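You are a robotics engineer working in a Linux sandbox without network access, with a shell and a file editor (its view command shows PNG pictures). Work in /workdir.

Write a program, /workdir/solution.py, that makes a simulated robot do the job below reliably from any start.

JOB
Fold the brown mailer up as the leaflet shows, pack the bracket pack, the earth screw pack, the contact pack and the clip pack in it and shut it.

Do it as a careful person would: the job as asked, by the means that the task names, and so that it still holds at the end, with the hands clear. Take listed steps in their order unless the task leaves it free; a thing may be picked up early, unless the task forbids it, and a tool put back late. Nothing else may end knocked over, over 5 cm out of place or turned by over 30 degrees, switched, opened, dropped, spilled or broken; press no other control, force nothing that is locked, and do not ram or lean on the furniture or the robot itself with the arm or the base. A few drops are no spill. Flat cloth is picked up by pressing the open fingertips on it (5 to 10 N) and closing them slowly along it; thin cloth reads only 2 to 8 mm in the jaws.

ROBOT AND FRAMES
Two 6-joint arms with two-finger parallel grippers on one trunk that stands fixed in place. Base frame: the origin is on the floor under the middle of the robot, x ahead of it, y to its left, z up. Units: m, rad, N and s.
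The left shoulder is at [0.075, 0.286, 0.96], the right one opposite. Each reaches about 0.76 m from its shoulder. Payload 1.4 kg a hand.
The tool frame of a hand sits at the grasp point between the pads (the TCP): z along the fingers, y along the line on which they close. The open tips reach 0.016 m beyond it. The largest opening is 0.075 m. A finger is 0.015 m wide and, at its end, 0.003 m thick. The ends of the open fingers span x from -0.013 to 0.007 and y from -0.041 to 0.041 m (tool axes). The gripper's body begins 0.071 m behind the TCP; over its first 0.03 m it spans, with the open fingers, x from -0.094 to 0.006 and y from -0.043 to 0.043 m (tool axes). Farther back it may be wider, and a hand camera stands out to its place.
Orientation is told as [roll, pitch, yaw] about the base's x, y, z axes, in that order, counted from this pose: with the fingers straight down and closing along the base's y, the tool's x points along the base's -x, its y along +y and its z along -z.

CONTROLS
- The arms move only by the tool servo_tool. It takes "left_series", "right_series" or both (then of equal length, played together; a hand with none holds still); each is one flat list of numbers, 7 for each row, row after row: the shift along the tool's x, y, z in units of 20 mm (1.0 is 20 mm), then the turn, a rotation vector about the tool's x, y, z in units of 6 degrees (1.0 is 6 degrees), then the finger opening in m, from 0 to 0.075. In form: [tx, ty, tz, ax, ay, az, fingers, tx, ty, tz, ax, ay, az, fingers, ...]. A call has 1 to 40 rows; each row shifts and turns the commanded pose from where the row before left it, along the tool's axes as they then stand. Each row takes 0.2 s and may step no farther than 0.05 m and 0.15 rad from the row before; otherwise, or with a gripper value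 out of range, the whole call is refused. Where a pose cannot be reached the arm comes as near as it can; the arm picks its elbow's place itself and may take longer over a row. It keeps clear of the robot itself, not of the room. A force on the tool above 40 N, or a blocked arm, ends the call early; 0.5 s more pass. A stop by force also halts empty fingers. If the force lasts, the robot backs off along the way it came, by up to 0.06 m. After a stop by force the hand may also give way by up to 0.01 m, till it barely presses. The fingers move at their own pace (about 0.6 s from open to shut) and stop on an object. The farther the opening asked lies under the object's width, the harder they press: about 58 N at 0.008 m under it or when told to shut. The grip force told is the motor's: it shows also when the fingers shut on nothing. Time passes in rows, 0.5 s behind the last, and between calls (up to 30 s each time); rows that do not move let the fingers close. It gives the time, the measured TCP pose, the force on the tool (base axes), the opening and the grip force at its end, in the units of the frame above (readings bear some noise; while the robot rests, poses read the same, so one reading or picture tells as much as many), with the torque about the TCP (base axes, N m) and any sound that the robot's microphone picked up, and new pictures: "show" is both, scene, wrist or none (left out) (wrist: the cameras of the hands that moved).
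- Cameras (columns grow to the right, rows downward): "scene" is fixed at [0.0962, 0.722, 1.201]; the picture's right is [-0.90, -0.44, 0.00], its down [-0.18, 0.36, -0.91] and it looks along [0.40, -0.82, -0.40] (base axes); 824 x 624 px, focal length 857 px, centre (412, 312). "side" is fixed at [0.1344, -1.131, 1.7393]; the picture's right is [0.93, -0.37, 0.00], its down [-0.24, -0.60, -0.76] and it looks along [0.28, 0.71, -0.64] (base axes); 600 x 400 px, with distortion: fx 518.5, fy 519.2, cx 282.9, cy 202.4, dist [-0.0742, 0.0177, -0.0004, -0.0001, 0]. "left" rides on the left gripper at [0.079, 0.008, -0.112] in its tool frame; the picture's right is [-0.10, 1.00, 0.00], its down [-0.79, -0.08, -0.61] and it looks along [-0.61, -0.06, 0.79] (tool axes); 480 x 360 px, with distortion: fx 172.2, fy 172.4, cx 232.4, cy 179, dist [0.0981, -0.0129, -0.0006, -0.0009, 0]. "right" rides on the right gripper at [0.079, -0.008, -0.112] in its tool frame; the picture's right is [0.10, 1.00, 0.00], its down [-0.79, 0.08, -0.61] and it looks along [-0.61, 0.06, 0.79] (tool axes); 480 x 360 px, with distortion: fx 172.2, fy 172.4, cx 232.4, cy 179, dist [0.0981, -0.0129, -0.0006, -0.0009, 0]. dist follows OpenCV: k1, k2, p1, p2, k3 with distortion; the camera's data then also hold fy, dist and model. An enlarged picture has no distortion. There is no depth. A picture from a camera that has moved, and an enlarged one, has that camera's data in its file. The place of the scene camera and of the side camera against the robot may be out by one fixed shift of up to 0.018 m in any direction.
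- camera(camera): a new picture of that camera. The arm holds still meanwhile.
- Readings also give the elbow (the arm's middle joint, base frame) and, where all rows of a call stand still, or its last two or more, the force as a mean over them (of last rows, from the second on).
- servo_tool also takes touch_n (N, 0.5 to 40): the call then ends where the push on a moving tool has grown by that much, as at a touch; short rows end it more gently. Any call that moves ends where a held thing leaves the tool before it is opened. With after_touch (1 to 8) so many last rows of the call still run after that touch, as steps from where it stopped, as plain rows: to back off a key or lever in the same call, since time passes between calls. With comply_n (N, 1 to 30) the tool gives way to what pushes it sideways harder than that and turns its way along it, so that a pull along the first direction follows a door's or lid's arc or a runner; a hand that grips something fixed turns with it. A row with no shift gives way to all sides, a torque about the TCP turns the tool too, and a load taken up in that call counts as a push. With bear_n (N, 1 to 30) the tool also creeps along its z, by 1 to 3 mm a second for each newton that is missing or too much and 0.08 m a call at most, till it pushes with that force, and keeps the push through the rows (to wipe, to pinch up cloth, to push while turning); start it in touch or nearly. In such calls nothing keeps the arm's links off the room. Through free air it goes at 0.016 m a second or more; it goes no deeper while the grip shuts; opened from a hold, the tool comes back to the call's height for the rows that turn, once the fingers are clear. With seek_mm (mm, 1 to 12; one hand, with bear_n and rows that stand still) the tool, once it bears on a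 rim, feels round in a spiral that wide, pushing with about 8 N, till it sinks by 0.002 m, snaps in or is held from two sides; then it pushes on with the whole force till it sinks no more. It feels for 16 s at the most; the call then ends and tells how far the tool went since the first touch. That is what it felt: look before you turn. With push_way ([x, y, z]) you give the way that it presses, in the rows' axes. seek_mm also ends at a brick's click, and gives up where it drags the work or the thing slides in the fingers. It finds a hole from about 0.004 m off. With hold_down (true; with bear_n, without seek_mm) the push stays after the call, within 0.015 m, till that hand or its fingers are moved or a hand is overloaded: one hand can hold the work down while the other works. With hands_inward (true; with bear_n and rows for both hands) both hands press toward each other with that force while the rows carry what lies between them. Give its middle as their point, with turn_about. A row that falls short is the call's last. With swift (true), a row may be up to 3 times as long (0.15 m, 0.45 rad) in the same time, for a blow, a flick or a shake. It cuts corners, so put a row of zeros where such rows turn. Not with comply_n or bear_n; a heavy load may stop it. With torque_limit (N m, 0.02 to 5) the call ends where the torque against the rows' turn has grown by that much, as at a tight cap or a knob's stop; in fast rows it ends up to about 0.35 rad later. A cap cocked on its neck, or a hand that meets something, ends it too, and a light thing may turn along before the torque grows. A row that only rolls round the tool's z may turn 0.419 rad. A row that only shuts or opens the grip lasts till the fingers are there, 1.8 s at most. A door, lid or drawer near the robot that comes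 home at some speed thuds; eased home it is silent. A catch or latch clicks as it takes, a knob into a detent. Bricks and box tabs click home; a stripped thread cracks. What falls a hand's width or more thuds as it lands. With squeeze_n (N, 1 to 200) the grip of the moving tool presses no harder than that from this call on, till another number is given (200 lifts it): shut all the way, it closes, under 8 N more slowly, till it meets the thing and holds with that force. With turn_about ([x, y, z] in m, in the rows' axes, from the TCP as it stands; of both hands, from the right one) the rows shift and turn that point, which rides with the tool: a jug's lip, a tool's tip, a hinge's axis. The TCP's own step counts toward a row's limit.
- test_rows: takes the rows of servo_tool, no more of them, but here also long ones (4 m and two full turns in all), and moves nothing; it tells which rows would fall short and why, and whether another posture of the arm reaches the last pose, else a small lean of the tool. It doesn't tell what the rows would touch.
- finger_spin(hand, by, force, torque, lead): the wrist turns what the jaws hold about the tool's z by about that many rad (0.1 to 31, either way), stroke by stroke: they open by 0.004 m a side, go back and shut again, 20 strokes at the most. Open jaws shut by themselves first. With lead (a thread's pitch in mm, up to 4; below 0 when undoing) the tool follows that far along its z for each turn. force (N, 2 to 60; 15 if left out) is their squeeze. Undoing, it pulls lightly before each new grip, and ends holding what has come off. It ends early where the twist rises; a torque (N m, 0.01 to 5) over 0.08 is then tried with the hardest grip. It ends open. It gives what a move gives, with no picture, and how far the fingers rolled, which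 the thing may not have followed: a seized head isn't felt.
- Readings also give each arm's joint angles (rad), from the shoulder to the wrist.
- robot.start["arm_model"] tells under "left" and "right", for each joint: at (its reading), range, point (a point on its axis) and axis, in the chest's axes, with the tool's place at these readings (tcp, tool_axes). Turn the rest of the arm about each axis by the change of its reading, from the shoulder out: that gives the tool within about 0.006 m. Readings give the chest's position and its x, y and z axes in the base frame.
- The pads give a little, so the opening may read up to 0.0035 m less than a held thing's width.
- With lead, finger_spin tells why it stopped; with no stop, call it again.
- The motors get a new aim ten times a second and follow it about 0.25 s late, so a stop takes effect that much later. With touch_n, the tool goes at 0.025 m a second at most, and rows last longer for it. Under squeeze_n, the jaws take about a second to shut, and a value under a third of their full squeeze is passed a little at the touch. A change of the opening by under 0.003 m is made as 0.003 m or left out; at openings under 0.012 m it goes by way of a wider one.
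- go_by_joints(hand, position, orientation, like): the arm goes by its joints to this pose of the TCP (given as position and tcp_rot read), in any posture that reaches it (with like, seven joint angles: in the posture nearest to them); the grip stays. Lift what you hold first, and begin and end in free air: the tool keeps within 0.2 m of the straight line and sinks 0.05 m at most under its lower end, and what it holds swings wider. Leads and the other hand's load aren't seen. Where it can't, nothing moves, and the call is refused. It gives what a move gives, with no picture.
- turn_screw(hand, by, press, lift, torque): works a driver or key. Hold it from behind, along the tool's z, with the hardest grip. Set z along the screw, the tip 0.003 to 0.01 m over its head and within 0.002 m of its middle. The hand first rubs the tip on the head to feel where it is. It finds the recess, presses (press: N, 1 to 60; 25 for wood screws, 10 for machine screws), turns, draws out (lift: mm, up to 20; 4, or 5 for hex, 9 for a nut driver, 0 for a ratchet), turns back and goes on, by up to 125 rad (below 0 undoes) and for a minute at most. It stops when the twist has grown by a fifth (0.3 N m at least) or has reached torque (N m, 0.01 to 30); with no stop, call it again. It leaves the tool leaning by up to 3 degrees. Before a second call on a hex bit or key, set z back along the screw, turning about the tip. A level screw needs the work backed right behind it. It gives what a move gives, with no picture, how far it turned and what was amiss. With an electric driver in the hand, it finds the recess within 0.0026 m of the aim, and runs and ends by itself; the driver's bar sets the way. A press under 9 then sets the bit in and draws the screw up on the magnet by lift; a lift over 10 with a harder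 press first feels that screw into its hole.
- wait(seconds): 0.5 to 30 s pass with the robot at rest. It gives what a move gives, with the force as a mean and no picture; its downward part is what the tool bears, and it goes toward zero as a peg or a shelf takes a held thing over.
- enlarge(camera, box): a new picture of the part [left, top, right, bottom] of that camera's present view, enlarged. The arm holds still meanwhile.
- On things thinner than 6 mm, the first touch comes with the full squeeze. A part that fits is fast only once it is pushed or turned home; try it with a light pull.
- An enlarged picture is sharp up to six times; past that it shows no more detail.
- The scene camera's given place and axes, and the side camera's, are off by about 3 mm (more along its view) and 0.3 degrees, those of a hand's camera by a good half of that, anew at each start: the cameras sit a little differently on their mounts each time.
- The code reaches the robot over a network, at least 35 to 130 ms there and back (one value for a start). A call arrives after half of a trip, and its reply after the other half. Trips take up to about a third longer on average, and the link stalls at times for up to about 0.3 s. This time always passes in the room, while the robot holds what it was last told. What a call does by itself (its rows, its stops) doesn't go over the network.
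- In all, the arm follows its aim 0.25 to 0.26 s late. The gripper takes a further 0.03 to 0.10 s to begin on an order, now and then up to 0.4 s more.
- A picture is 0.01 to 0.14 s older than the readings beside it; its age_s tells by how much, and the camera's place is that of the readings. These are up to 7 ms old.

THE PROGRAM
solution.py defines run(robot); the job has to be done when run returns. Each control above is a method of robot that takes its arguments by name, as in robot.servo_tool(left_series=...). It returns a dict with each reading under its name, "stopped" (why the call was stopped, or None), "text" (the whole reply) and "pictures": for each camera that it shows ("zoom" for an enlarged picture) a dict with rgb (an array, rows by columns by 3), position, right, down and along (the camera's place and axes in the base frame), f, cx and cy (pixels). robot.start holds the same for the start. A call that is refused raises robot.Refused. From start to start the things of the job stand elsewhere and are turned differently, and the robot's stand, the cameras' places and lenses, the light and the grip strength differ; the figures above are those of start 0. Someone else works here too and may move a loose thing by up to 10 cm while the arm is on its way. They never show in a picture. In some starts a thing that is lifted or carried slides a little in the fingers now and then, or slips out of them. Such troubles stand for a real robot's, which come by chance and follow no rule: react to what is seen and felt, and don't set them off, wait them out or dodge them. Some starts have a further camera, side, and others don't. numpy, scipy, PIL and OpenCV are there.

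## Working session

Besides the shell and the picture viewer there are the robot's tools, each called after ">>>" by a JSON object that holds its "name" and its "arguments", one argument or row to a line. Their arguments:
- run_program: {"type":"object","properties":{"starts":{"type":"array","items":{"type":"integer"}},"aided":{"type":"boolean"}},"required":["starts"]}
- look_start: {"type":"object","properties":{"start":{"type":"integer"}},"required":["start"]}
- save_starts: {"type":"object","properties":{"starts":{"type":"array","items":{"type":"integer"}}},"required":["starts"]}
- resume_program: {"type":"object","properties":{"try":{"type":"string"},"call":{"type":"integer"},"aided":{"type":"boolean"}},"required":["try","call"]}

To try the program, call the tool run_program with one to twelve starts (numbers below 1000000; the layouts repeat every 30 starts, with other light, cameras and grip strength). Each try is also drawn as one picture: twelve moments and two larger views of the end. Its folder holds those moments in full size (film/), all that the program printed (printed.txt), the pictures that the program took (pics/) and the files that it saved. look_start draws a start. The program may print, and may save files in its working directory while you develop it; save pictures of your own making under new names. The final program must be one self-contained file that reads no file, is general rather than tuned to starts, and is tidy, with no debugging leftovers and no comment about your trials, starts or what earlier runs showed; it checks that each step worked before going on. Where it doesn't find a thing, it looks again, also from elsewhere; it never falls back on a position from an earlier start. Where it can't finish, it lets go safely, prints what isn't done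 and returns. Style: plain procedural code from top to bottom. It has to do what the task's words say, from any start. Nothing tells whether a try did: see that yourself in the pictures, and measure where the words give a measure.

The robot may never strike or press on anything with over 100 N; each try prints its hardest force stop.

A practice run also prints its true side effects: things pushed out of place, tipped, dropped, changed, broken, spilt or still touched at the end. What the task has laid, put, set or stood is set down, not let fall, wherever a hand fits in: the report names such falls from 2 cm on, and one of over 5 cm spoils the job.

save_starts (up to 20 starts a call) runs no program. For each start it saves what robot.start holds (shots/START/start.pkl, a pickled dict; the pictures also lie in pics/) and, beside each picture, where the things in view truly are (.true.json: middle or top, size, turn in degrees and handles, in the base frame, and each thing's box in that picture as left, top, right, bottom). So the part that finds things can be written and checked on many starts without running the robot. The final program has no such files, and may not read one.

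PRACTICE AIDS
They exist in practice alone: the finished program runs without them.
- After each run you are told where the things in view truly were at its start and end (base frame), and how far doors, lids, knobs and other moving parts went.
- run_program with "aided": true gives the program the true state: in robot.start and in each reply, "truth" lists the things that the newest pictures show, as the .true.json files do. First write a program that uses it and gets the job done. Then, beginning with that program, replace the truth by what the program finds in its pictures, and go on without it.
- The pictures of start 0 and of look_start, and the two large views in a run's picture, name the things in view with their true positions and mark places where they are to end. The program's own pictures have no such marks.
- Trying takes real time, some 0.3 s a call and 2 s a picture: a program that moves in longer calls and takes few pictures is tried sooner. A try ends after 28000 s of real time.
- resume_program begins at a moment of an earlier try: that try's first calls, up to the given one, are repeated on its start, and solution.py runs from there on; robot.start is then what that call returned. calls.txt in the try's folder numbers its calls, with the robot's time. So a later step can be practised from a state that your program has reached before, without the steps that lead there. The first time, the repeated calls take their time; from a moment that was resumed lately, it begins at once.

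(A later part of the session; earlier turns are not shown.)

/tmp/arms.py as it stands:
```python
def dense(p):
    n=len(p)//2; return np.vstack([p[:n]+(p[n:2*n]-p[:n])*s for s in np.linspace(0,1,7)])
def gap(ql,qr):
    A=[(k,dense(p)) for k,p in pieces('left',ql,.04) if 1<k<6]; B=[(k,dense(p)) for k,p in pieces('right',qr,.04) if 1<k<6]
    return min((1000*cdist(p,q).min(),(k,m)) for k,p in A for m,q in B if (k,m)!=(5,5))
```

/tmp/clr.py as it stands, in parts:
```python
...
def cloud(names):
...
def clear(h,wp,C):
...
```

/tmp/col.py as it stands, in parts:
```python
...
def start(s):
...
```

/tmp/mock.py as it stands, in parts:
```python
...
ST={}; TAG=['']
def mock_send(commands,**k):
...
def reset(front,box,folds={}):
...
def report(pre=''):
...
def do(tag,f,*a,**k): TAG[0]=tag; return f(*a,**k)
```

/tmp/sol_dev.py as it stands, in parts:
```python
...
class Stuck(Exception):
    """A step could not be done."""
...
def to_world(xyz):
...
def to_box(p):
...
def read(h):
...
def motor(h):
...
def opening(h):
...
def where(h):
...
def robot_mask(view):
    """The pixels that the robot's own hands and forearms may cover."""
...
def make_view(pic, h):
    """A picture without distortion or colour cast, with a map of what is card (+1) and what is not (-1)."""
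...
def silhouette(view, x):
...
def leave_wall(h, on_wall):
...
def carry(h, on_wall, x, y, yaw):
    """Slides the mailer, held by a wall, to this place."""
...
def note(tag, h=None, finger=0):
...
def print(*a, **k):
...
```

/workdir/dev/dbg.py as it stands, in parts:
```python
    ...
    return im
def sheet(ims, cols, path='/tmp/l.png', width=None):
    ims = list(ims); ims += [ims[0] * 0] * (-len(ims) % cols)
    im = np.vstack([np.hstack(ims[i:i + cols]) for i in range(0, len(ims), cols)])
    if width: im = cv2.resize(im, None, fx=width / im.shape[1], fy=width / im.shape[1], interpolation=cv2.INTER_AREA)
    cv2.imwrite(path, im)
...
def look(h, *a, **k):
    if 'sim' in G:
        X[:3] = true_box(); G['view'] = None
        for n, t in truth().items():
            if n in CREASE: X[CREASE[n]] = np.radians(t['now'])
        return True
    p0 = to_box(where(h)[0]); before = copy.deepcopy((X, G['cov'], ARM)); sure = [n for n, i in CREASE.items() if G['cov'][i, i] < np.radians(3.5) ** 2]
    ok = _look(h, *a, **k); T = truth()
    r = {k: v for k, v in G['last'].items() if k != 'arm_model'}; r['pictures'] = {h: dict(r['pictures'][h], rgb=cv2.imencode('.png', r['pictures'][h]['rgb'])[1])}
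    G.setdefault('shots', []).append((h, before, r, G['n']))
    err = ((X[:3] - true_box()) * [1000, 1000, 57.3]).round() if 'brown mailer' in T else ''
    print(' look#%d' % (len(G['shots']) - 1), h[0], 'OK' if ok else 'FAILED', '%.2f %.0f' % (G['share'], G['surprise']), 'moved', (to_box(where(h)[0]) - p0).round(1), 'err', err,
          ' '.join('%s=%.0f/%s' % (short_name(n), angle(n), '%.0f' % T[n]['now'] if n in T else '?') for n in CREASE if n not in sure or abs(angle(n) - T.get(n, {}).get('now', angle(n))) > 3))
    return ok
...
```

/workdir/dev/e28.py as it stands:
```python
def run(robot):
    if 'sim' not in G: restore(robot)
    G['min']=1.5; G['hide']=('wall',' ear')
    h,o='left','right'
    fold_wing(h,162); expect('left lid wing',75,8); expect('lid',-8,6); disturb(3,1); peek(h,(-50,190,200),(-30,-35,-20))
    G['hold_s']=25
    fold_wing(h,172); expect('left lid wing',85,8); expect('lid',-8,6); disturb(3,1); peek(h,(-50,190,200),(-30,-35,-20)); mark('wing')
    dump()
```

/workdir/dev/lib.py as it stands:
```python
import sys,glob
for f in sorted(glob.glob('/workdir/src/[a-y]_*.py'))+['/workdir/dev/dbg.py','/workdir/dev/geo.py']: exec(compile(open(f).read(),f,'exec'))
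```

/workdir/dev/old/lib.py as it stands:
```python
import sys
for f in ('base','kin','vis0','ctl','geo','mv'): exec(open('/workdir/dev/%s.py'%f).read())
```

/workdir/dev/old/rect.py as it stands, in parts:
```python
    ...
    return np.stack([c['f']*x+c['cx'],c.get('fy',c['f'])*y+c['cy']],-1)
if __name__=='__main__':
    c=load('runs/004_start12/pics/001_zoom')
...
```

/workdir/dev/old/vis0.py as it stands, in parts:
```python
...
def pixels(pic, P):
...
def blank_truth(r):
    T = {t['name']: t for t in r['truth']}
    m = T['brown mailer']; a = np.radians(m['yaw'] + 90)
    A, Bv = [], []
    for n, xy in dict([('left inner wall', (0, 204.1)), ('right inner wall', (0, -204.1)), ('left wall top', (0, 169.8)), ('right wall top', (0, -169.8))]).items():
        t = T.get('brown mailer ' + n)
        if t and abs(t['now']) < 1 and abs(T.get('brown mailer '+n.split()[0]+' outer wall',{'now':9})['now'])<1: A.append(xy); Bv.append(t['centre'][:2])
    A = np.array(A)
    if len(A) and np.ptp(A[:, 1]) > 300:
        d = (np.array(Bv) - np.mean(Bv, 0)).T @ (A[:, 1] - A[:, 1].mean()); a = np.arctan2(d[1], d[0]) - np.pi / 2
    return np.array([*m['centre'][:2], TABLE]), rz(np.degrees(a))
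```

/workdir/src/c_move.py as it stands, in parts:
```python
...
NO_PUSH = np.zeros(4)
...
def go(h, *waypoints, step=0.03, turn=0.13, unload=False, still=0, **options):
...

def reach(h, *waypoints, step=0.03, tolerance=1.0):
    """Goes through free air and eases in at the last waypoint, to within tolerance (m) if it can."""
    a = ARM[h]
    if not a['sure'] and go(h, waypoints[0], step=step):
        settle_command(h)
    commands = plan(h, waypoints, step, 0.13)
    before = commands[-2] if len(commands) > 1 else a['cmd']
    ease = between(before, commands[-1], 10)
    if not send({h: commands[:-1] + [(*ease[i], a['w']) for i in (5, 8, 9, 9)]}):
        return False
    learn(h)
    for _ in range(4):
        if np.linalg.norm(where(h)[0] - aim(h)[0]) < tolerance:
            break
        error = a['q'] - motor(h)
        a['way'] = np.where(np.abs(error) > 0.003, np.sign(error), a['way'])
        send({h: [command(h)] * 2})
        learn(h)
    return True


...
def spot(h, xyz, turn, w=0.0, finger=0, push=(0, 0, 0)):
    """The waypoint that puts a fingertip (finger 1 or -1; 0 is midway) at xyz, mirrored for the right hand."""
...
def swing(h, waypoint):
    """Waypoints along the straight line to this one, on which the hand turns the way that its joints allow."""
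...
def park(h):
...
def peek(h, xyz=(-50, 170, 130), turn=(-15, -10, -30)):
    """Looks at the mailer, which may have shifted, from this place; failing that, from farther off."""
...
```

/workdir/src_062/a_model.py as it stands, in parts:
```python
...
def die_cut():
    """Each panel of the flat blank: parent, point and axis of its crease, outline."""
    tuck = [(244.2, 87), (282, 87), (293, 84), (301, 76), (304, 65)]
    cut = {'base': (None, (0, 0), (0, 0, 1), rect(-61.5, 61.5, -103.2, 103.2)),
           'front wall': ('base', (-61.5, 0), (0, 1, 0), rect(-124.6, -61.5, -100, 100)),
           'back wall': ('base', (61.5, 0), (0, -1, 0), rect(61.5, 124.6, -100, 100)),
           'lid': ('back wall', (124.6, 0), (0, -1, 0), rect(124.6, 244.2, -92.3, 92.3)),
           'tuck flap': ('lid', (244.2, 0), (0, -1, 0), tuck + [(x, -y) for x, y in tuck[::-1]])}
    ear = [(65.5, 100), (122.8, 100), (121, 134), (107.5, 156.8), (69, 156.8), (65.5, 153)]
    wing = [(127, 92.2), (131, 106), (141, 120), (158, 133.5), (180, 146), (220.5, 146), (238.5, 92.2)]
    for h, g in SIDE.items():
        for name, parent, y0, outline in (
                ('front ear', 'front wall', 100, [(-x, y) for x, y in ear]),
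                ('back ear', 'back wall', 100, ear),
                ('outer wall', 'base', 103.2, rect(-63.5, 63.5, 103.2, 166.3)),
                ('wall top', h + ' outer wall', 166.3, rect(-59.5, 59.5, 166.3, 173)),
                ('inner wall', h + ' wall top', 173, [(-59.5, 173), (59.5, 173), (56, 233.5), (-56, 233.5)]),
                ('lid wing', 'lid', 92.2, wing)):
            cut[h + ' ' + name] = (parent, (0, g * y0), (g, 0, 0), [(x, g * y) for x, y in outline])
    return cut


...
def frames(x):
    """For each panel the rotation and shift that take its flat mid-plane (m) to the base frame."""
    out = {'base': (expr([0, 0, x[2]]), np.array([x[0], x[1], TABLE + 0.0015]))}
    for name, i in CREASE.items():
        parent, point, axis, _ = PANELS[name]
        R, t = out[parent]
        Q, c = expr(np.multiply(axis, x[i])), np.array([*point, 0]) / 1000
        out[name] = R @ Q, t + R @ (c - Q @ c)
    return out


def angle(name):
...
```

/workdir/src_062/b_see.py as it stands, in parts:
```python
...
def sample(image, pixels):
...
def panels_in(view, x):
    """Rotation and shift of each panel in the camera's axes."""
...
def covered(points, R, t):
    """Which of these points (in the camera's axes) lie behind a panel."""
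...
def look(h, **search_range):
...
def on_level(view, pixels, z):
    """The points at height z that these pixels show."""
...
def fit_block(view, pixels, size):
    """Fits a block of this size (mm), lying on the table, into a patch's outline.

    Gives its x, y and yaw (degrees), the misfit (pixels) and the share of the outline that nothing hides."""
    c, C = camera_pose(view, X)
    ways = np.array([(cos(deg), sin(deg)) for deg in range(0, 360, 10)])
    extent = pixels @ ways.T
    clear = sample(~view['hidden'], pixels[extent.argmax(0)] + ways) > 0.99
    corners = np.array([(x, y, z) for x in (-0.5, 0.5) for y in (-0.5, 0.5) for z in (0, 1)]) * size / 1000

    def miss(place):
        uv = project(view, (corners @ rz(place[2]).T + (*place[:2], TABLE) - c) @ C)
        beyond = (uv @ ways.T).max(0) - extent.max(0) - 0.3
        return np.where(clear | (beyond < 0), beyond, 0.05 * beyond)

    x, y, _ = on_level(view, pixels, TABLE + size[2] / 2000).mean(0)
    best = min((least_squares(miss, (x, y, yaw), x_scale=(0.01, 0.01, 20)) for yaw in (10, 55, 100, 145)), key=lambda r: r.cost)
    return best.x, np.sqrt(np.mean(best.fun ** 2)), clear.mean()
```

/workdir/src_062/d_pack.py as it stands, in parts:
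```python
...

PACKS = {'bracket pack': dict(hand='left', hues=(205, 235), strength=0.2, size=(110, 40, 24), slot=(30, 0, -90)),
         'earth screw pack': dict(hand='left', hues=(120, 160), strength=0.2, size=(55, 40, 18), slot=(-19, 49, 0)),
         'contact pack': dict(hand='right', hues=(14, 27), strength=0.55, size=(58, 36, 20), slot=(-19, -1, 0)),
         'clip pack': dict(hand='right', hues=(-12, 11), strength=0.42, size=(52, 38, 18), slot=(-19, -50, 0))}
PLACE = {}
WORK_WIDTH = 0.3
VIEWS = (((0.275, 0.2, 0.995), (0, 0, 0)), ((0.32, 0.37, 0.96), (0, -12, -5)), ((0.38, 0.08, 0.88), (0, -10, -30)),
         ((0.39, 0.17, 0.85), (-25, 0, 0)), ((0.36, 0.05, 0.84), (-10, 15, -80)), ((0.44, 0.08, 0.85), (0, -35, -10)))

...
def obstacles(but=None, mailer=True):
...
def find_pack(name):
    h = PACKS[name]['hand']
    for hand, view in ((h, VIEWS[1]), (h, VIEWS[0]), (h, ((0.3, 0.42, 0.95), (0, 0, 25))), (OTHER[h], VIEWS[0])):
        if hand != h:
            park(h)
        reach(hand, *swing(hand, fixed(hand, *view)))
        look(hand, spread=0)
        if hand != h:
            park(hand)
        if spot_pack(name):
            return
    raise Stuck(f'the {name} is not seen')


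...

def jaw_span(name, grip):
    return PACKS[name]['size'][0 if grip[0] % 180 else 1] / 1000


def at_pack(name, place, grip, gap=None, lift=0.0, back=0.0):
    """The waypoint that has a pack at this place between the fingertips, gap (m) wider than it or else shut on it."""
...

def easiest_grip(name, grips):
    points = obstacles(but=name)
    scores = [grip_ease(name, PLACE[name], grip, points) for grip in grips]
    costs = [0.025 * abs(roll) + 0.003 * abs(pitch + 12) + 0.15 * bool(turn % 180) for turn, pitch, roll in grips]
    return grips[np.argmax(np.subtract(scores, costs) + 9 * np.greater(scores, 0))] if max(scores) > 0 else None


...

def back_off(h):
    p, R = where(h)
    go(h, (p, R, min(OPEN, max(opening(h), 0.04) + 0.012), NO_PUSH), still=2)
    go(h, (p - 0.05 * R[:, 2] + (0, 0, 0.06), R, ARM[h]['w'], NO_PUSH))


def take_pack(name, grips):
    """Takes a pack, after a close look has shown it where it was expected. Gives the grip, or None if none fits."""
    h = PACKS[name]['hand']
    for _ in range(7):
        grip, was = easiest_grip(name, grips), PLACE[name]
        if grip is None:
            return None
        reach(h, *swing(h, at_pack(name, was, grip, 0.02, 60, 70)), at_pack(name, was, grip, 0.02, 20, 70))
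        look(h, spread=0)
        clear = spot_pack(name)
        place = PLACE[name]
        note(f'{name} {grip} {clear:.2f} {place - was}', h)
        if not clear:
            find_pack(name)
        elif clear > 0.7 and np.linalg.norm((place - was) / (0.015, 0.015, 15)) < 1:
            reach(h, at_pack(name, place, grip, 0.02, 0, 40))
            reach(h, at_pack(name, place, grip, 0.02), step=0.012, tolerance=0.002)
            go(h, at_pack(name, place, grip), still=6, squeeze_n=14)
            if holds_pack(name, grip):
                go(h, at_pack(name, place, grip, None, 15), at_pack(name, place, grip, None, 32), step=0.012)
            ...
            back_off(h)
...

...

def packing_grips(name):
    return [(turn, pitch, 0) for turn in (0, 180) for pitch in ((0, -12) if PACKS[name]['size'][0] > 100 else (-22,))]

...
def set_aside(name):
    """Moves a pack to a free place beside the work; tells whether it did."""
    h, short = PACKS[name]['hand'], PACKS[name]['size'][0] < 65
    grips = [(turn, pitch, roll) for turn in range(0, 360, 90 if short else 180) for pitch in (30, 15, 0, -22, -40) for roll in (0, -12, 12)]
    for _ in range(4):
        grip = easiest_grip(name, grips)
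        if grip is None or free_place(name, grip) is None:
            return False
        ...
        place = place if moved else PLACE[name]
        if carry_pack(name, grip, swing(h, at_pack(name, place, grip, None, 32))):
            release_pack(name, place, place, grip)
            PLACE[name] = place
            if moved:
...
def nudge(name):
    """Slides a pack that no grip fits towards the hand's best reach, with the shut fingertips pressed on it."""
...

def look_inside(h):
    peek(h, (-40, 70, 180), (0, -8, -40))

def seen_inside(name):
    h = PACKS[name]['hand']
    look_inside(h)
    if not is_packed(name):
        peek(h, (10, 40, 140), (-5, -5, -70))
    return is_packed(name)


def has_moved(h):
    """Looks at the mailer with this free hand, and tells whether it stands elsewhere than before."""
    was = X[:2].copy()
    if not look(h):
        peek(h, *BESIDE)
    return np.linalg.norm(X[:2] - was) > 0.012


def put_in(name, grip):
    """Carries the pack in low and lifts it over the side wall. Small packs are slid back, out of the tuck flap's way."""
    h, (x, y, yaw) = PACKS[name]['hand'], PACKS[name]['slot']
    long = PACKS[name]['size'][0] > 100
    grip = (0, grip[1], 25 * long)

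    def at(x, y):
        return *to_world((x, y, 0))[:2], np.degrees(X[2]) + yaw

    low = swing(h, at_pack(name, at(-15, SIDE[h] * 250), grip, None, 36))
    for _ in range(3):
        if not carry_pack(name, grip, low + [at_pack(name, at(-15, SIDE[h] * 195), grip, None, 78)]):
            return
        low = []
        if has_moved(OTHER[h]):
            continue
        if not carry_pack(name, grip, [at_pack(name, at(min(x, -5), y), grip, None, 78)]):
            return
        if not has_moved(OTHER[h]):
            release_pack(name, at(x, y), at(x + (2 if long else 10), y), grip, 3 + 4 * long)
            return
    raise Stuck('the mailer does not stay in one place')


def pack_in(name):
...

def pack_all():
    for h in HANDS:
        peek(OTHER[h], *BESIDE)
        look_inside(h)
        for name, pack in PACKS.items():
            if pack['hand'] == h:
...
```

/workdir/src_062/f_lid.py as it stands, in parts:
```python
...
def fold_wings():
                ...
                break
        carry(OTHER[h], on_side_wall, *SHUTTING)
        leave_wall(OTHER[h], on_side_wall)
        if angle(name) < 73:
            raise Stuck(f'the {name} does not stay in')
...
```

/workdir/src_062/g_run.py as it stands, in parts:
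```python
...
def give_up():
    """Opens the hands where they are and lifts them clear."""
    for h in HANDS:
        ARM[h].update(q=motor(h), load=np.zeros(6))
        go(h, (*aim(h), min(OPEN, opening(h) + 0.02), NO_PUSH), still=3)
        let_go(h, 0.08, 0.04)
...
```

```bash
cd /workdir; cat > /tmp/m18.py <<'E'
exec(open('/tmp/mock.py').read()); exec(open('/tmp/arms.py').read())
GAP={}; _cmd=command
def send(commands,**k):
    r=mock_send(commands,**k); return r
import inspect
def command(h):
    d=gap(ARM['left']['q'],ARM['right']['q']); st=[f.function for f in inspect.stack(0)][2:7]
    k=(TAG[0],next((f for f in st if f not in('plan','go','reach','go_both','<dictcomp>','follow')),'?'),h[0])
    if d[0]<GAP.get(k,(999,))[0]: GAP[k]=d
    return _cmd(h)
F={'front wall':89,'back wall':90,'lid':-12,'tuck flap':50}
for h in HANDS: F.update({h+' outer wall':90,h+' wall top':85,h+' inner wall':95,h+' front ear':90,h+' back ear':90})
def spot_pack(n): return 1
def is_packed(n): return True
def holds_pack(n,g): return True
def show(lim=90):
    print({k:(round(v[0]),v[1]) for k,v in GAP.items() if v[0]<lim}); GAP.clear()
if __name__=='__main__':
    reset(.2,(.42,0,5),F)
    PLACE.update({'bracket pack':np.array([.42,.38,0]),'earth screw pack':np.array([.38,.46,0]),'contact pack':np.array([.4,-.36,30]),'clip pack':np.array([.36,-.45,0])})
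    G['minw']=.009
    do('pack',pack_all); do('wings',fold_wings); do('shut',shut_mailer); report(); show()
    reset(.2,(.41,0,15),{'front wall':80}); G['minw']=.003
    do('back',fold_back_wall); do('re',fold_right_ears); do('le',fold_left_ears); report(); show()
    do('rs',roll_side,'left',True); G['minw']=.008; do('rs',latch_side,'left'); G['minw']=.003; leave_wall('right',on_front_wall)
    do('rs2',hold_for,'right',on_front_wall,SQUARE); do('rs2',roll_side,'right',False);  G['minw']=.008; do('rs2',latch_side,'right'); leave_wall('left',on_front_wall); do('tuck',fold_tuck); report(); show()
E
time python /tmp/m18.py
```

```text
 pack r side -19
 pack l side -19
 wings r J3 0.20, side 23
 wings l side 23
{('pack', 'carry_pack', 'l'): (69, (3, 5)), ('pack', 'release_pack', 'l'): (73, (3, 5)), ('pack', 'release_pack', 'r'): (87, (5, 3)), ('wings', 'carry', 'l'): (70, (3, 5)), ('wings', 'leave_wall', 'l'): (28, (3, 5)), ('wings', 'park', 'l'): (49, (3, 5))}
 back l slab 21
 re r J3 0.07, side 20
 le l J3 0.13, side 17
{('back', 'peek', 'l'): (81, (5, 3)), ('back', 'fork_back_wall', 'l'): (77, (5, 3)), ('re', 'carry', 'l'): (82, (3, 5)), ('re', 'peek', 'r'): (89, (3, 5)), ('re', 'sweep_ear', 'r'): (89, (3, 5)), ('le', 'sweep_ear', 'l'): (89, (5, 3))}
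 rs l side 12
 rs2 r side 12
{('rs', 'roll_side', 'l'): (71, (3, 3)), ('rs', 'latch_side', 'l'): (20, (3, 3)), ('rs', 'press_side_wall', 'l'): (69, (5, 3)), ('rs2', 'roll_side', 'r'): (63, (3, 3)), ('rs2', 'latch_side', 'r'): (13, (3, 3)), ('rs2', 'press_side_wall', 'r'): (72, (3, 5))}
real	0m14.238s
user	0m14.283s
sys	0m0.114s
```

```bash
cd /workdir; cat > /tmp/m19.py <<'E'
__name__='x'
exec(open('/tmp/m18.py').read())
ims=[]
def vis(h):
    pic=rb.start['pictures'][h]; keep=dict(G['last']); G['last'].update({k:v for k,v in rb.start.items() if k.startswith(h)})
    v=make_view(pic,h); G['last'].update(keep); v['q']=motor(h)
    im=np.full((360,480,3),200,np.uint8); im[silhouette(v,X)>0]=(60,120,170); im[robot_mask(v)>0]//=3; return im
_hm=has_moved
for B in (BESIDE,((-50,250,170),(-30,-20,-20)),((-70,250,150),(-30,-25,-20)),((-40,260,150),(-35,-15,-15))):
    BESIDE=B; n=[0]
    def has_moved(h):
        n[0]+=1
        if n[0] in(2,6): ims.append(vis(h))
        return False
    for box in ((.42,0,5),(.40,-.03,0),(.43,.03,8)):
        reset(.2,box,F); G['minw']=.009
        PLACE.update({'bracket pack':np.array([.42,.38,0]),'earth screw pack':np.array([.38,.46,0]),'contact pack':np.array([.4,-.36,30]),'clip pack':np.array([.36,-.45,0])})
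        do('pack',pack_all); print(B,box,end=' '); report(); show(125)
cv2.imwrite('/tmp/l.png',np.vstack([np.hstack(ims[i::2][:4*2:2][:4]) if 0 else np.hstack(ims[i::2][:4]) for i in (0,1)]))
E
python /tmp/m19.py 2>&1 | grep -v "side -"
```

```text
{('-', 'reset', 'l'): (121, (3, 3)), ('pack', 'peek', 'r'): (96, (5, 3)), ('pack', 'peek', 'l'): (90, (3, 5)), ('pack', 'carry_pack', 'l'): (69, (3, 5)), ('pack', 'release_pack', 'l'): (73, (3, 5)), ('pack', 'carry_pack', 'r'): (95, (5, 3)), ('pack', 'release_pack', 'r'): (87, (5, 3))}
{('-', 'reset', 'l'): (121, (3, 3)), ('pack', 'peek', 'r'): (90, (5, 3)), ('pack', 'peek', 'l'): (91, (3, 5)), ('pack', 'carry_pack', 'l'): (70, (3, 5)), ('pack', 'release_pack', 'l'): (73, (3, 5)), ('pack', 'carry_pack', 'r'): (89, (5, 3)), ('pack', 'release_pack', 'r'): (80, (5, 3))}
{('-', 'reset', 'l'): (121, (3, 3)), ('pack', 'peek', 'r'): (98, (5, 3)), ('pack', 'peek', 'l'): (91, (3, 5)), ('pack', 'carry_pack', 'l'): (70, (3, 5)), ('pack', 'release_pack', 'l'): (73, (3, 5)), ('pack', 'carry_pack', 'r'): (97, (5, 3)), ('pack', 'release_pack', 'r'): (89, (5, 3))}
{('-', 'reset', 'l'): (121, (3, 3))}
{('-', 'reset', 'l'): (121, (3, 3))}
{('-', 'reset', 'l'): (121, (3, 3))}
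{('-', 'reset', 'l'): (121, (3, 3))}
{('-', 'reset', 'l'): (121, (3, 3))}
{('-', 'reset', 'l'): (121, (3, 3))}
{('-', 'reset', 'l'): (121, (3, 3))}
{('-', 'reset', 'l'): (121, (3, 3))}
{('-', 'reset', 'l'): (121, (3, 3))}
```

View /tmp/l.png

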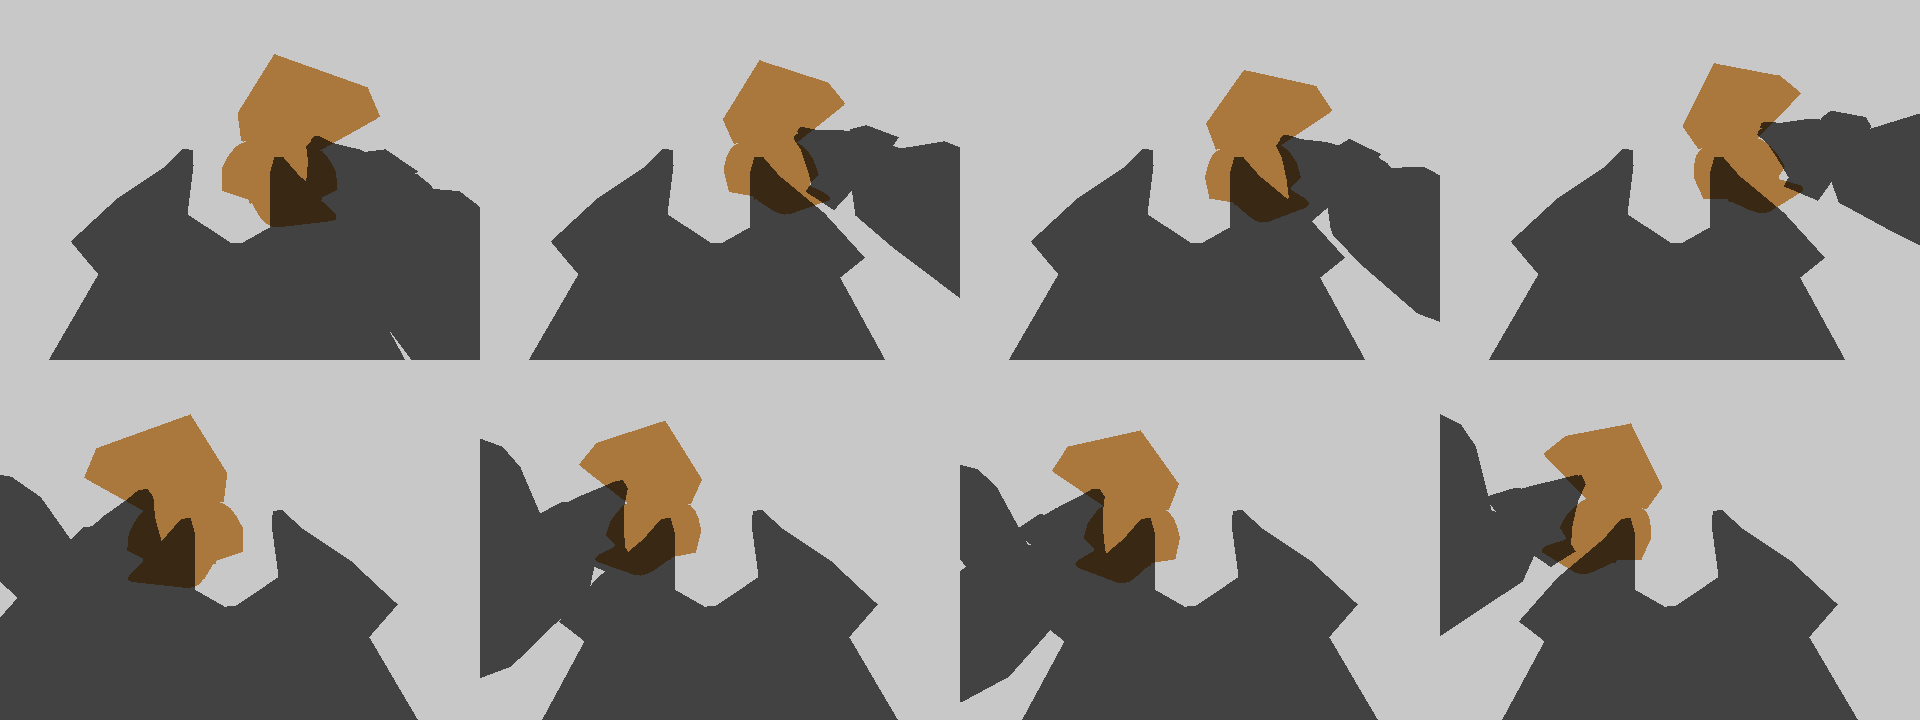

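```bash
cd /workdir; python - <<'E'
def edit(p,pairs):
    s=open(p).read()
    for a,b in pairs:
        assert s.count(a)==1,a
        s=s.replace(a,b)
    open(p,'w').write(s)
edit('src/c_move.py',[
('def reach(h, *waypoints, step=0.03, tolerance=1.0):','def reach(h, *waypoints, step=0.03, tolerance=1.0, **options):'),
("    if not a['sure'] and go(h, waypoints[0], step=step):","    if not a['sure'] and go(h, waypoints[0], step=step, **options):"),
("for i in (5, 8, 9, 9)]}):","for i in (5, 8, 9, 9)]}, **options):")])
edit('src/b_see.py',[
("""    clear = sample(~view['hidden'], pixels[extent.argmax(0)] + ways) > 0.99
""","""    outside = pixels[extent.argmax(0)] + ways
    clear = (sample(~view['hidden'], outside) > 0.99) & ~covered((on_level(view, outside + ways, TABLE + 0.012) - c) @ C, *panels_in(view, X))
""")])
s=open('src/d_pack.py').read()
i=s.index('def take_pack('); j=s.index('def packing_grips(')
s=s[:i]+'''def lift_pack(name, grip, gap):
    """Comes down round a pack, closes on it and lifts it a little. Tells whether it is held."""
    h, place = PACKS[name]['hand'], PLACE[name]
    reach(h, at_pack(name, place, grip, gap, 0, 40))
    reach(h, at_pack(name, place, grip, gap), step=0.012, tolerance=0.002)
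    go(h, at_pack(name, place, grip), still=6, squeeze_n=14)
    if holds_pack(name, grip):
        go(h, at_pack(name, place, grip, None, 15), at_pack(name, place, grip, None, 32), step=0.012)
    note('lifted', h)
    return still_held(name, grip)


def take_pack(name, grips):
    """Takes a pack, after a close look has shown it where it was expected. Gives the grip, or None if none fits."""
    h = PACKS[name]['hand']
    for _ in range(7):
        grip, was = easiest_grip(name, grips, obstacles(but=name)), PLACE[name]
        if grip is None:
            return None
        reach(h, *swing(h, at_pack(name, was, grip, 0.02, 60, 70)), at_pack(name, was, grip, 0.02, 20, 70))
        look(h, spread=0)
        clear = spot_pack(name)
        note(f'{name} {grip} {clear:.2f} {PLACE[name] - was}', h)
        if not clear:
            find_pack(name)
        elif clear > 0.7 and np.linalg.norm((PLACE[name] - was) / (0.015, 0.015, 15)) < 1 and lift_pack(name, grip, 0.02):
            return grip
    raise Stuck(f'the {name} could not be taken')


def carry_pack(name, grip, waypoints, step=0.025, tolerance=1.0):
    """Carries the pack on, and tells whether it is still held."""
    for _ in range(2):
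        if reach(PACKS[name]['hand'], *waypoints, step=step, tolerance=tolerance, resumes=0) or not holds_pack(name, grip):
            break
        waypoints = waypoints[-1:]
    return still_held(name, grip)


def release_pack(name, entry, place, grip, lift=0.0):
    """Lowers the pack at entry, slides it on to its place and lets it go once it is down. Tells whether it was held till then."""
    h = PACKS[name]['hand']
    above = at_pack(name, entry, grip, None, lift + 28 * (not grip[2]), 28 * bool(grip[2]))
    path = [at_pack(name, at, grip, None, lift + up) for at, up in ((entry, 3), (place, 2), (place, -2))]
    for _ in range(3):
        if not carry_pack(name, grip, [above], 0.015, 0.002):
            return False
        ran = go(h, *path, step=0.006, resumes=0)
        note('down', h)
        # A hand that got through its rows and is still high bears on another pack.
        if where(h)[0][2] - path[-1][0][2] < (0.03 if ran else 0.012):
            go(h, at_pack(name, place, grip, 0.005, lift - 1), still=3)
            go(h, at_pack(name, place, grip, 0.005, lift, 25), at_pack(name, place, grip, 0.005, lift + 40, 70), step=0.015)
            return True
        if not still_held(name, grip):
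            return False
        park(OTHER[h])
    raise Stuck(f'the {name} could not be set down')


'''+s[j:]
i=s.index('def back_off('); j=s.index('def lift_pack(')
s=s[:i]+'''def still_held(name, grip):
    """Tells whether the pack is in the fingers, and else lifts the empty hand clear."""
    h = PACKS[name]['hand']
    if holds_pack(name, grip):
        return True
    p, R = where(h)
    go(h, (p, R, min(OPEN, max(opening(h), 0.04) + 0.012), NO_PUSH), still=2)
    go(h, (p - 0.05 * R[:, 2] + (0, 0, 0.06), R, ARM[h]['w'], NO_PUSH))
    return False


'''+s[j:]
i=s.index('def look_inside('); j=s.index('def pack_all(')
s=s[:i]+'''def seen_inside(name):
    for view in (INSIDE, FROM_ABOVE):
        peek(PACKS[name]['hand'], *view)
        if is_packed(name):
            return True
    return False


def has_moved(h):
    """Looks at the mailer with this free hand, and tells whether it stands elsewhere than before."""
    was = X[:2].copy()
    if not look(h):
        peek(h, *WATCHING)
    return np.linalg.norm(X[:2] - was) > 0.012


def in_mailer(name, x, y):
    """The place of a pack that lies, turned as in its slot, at this point of the box frame."""
    return np.array([*to_world((x, y, 0))[:2], np.degrees(X[2]) + PACKS[name]['slot'][2]])


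def set_in_slot(name, grip):
    """Sets the pack down in its slot and slides it back, out of the tuck flap's way."""
    x, y, _ = PACKS[name]['slot']
    slide, lift = (2, 7) if is_long(name) else (10, 3)
    return release_pack(name, in_mailer(name, x, y), in_mailer(name, x + slide, y), grip, lift)


def put_in(name, pitch):
    """Carries the pack in low, lifts it over the side wall and sets it down. Tells whether it was held all the way."""
    h, (x, y, _) = PACKS[name]['hand'], PACKS[name]['slot']
    grip = (0, pitch, 25 * is_long(name))
    low = swing(h, at_pack(name, in_mailer(name, -15, SIDE[h] * 250), grip, None, 36))
    for _ in range(3):
        if not carry_pack(name, grip, low + [at_pack(name, in_mailer(name, -15, SIDE[h] * 195), grip, None, 78)]):
            return False
        low = []
        if has_moved(OTHER[h]):
            continue
        if not carry_pack(name, grip, [at_pack(name, in_mailer(name, min(x, -5), y), grip, None, 78)]):
            return False
        if not has_moved(OTHER[h]):
            return set_in_slot(name, grip)
    raise Stuck('the mailer does not stay in one place')


def between_walls(waypoint):
    """Whether the fingers, from their tips up to the walls' tops, are within the mailer's walls."""
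    p, R, w, _ = waypoint
    corners = [(x, g * (500 * w + y), z) for x, y, z in ((-5, 3, 15), (4, 3, 15), (-50, 15, -38), (6, 15, -38)) for g in (1, -1)]
    return (np.abs(to_box(p + np.array(corners) / 1000 @ R.T)[:, :2]) < (61, 96)).all()


def lay_again(name, gap=0.012):
    """Takes up a pack that has slipped into the mailer, if the fingers fit beside it, and sets it down in its slot."""
    h = PACKS[name]['hand']
    for _ in range(3):
        peek(h, *FROM_ABOVE)
        if not spot_pack(name):
            return
        grips = [(turn, pitch, roll) for turn in range(0, 360, 180 if is_long(name) else 90) for pitch in (0, -12, -22) for roll in (0, -8, 8, -16, 16)]
        points = obstacles(but=name)
        grip = easiest_grip(name, [grip for grip in grips if between_walls(at_pack(name, PLACE[name], grip, gap))], points[points[:, 2] > TABLE + 0.09])
        note(f'again {grip}', h)
        if grip is None:
            return
        reach(h, *swing(h, at_pack(name, PLACE[name], grip, gap, 30, 70)))
        if lift_pack(name, grip, gap):
            turn = grip[0] + 180 * round((PLACE[name][2] - in_mailer(name, 0, 0)[2]) / 180)
            if set_in_slot(name, (turn, grip[1], 25 if is_long(name) else grip[2])):
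                return


def pack_in(name):
    h = PACKS[name]['hand']
    for _ in range(7):
        reach(h, *swing(h, spot(h, (-70, 240, 170), (0, -10, -30), OPEN)))
        grip = take_pack(name, packing_grips(name))
        if grip is None:
            if not set_aside(name):
                nudge(name)
            continue
        if not put_in(name, grip[1]) and seen_inside(name):
            lay_again(name)
        if seen_inside(name):
            del PLACE[name]
            return
        find_pack(name)
    raise Stuck(f'the {name} is not in the mailer')


'''+s[j:]
open('src/d_pack.py','w').write(s)
edit('src/d_pack.py',[
("""def easiest_grip(name, grips):
    points = obstacles(but=name)
""","""def easiest_grip(name, grips, points):
"""),
("if max(scores) > 0 else None","if max(scores, default=0) > 0 else None"),
("        grip = easiest_grip(name, grips)\n        if grip is None or free","        grip = easiest_grip(name, grips, obstacles(but=name))\n        if grip is None or free"),
("""        if carry_pack(name, grip, swing(h, at_pack(name, place, grip, None, 32))):
            release_pack(name, place, place, grip)
""","""        if carry_pack(name, grip, swing(h, at_pack(name, place, grip, None, 32))) and release_pack(name, place, place, grip):
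"""),
("def jaw_span(","def is_long(name):\n    return PACKS[name]['size'][0] > 100\n\n\ndef jaw_span("),
("((0, -12) if PACKS[name]['size'][0] > 100 else (-22,))","((0, -12) if is_long(name) else (-22,))"),
("""    h, short = PACKS[name]['hand'], PACKS[name]['size'][0] < 65
    grips = [(turn, pitch, roll) for turn in range(0, 360, 90 if short else 180) for""","""    h = PACKS[name]['hand']
    grips = [(turn, pitch, roll) for turn in range(0, 360, 180 if is_long(name) else 90) for"""),
("        peek(OTHER[h], *BESIDE)\n        look_inside(h)\n","        peek(OTHER[h], *WATCHING)\n        peek(h, *INSIDE)\n"),
("WORK_WIDTH = 0.3\n","WORK_WIDTH = 0.3\nWATCHING, INSIDE, FROM_ABOVE = ((-50, 250, 170), (-30, -20, -20)), ((-40, 70, 180), (0, -8, -40)), ((-22, 5, 130), (0, -10, -85))\n")])
edit('src/f_lid.py',[("        carry(OTHER[h], on_side_wall, *SHUTTING)\n","        park(h)\n        carry(OTHER[h], on_side_wall, *SHUTTING)\n")])
edit('src/g_run.py',[('''    """Opens the hands where they are and lifts them clear."""
    for h in HANDS:
        ARM[h].update(q=motor(h), load=np.zeros(6))
''','''    """Lowers a pack that is still held till it touches, opens the hands and lifts them clear."""
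    for h in HANDS:
        ARM[h].update(q=motor(h), load=np.zeros(6))
        if ARM[h]['w'] == 0 and opening(h) > 0.03:
            go(h, (np.r_[aim(h)[0][:2], TABLE + 0.025], aim(h)[1], 0.0, NO_PUSH), step=0.005, touch_n=8)
''')])
E
cat > /tmp/m20.py <<'E'
__name__='x'
exec(open('/tmp/m18.py').read())
src=open('/tmp/clr.py').read().split('\n'); exec('\n'.join(src[1:21])+'\n    return out\n' if 'return out' not in '\n'.join(src[19:21]) else '\n'.join(src[1:21]))
reset(.2,(.42,0,5),F); G['minw']=.009
PLACE.update({'bracket pack':np.array([.42,.38,0]),'earth screw pack':np.array([.38,.46,0]),'contact pack':np.array([.4,-.36,30]),'clip pack':np.array([.36,-.45,0])})
do('pack',pack_all); do('wings',fold_wings); report(); show(100)
reset(.2,(.42,0,5),{**F,'lid':-8,'tuck flap':55}); C=cloud(['lid','tuck flap','left lid wing','right lid wing','front wall','left wall top','right wall top'])
def cl(h,wp): return min((round(v[0]),k) for k,v in clear(h,wp,C).items() if k!='table')
for v in (INSIDE,FROM_ABOVE,((10,40,140),(-5,-5,-70))): print(v,[cl(h,spot(h,*v,OPEN)) for h in HANDS])
_lp=lift_pack
def lift_pack(n,g,gap):
    h=PACKS[n]['hand']; print('   grip',g,cl(h,at_pack(n,PLACE[n],g,gap)),cl(h,at_pack(n,PLACE[n],g,gap,30,70)),end=' '); return _lp(n,g,gap)
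_rp=release_pack
def release_pack(n,e,p,g,lift): 
    print('slot',g,cl(PACKS[n]['hand'],at_pack(n,p,g,.005,lift)),end=' '); return _rp(n,e,p,g,lift)
for n,pts in (('bracket pack',[(-20,0,0),(-32,20,0),(0,38,10),(15,0,180)]),('earth screw pack',[(-19,49,0),(-19,62,15),(-19,75,0),(-10,66,90),(-10,60,135)]),('clip pack',[(-19,-50,0),(-19,-75,180),(-15,-62,-20)])):
    for x,y,a in pts:
        PLACE.clear(); PLACE[n]=in_mailer(n,x,y)+(0,0,a); print(n,x,y,a,end=''); do('again',lay_again,n); print(); report(); park(PACKS[n]['hand']); ST.clear()
E
python /tmp/m20.py
```

```text
 pack r side -19
 pack l side -19
 wings r J3 0.20, side 23
 wings l side 23
{}
((-40, 70, 180), (0, -8, -40)) [(23, 'tuck flap'), (23, 'tuck flap')]
((-22, 5, 130), (0, -10, -85)) [(-1, 'tuck flap'), (-1, 'tuck flap')]
((10, 40, 140), (-5, -5, -70)) [(-8, 'tuck flap'), (-8, 'tuck flap')]
bracket pack -20 0 0   grip (0, -12, 0) (0, 'front wall') (5, 'tuck flap') slot (0, -12, 25) (10, 'lid') 
bracket pack -32 20 0
bracket pack 0 38 10   grip (0, -12, 16) (-3, 'front wall') (15, 'tuck flap') slot (0, -12, 25) (10, 'lid') 
bracket pack 15 0 180   grip (180, -22, 16) (6, 'front wall') (12, 'tuck flap') slot (360, -22, 25) (9, 'lid') 
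earth screw pack -19 49 0   grip (0, -22, 0) (0, 'left wall top') (27, 'tuck flap') slot (0, -22, 0) (4, 'left wall top') 
earth screw pack -19 62 15   grip (0, -22, 16) (6, 'left wall top') (9, 'tuck flap') slot (0, -22, 16) (13, 'front wall') 
earth screw pack -19 75 0
earth screw pack -10 66 90   grip (180, -12, 8) (-3, 'front wall') (14, 'tuck flap') slot (180, -12, 8) (-4, 'lid') 
 again l J6 0.07, short 10
earth screw pack -10 60 135   grip (180, 0, 16) (-5, 'lid') (-6, 'tuck flap') slot (360, 0, 16) (-11, 'lid') 
 again l J4 0.07, short 3
clip pack -19 -50 0   grip (0, -22, 0) (0, 'right wall top') (27, 'tuck flap') slot (0, -22, 0) (4, 'right wall top') 
clip pack -19 -75 180
clip pack -15 -62 -20   grip (0, -22, -16) (0, 'lid') (2, 'tuck flap') slot (0, -22, -16) (13, 'front wall') 
```

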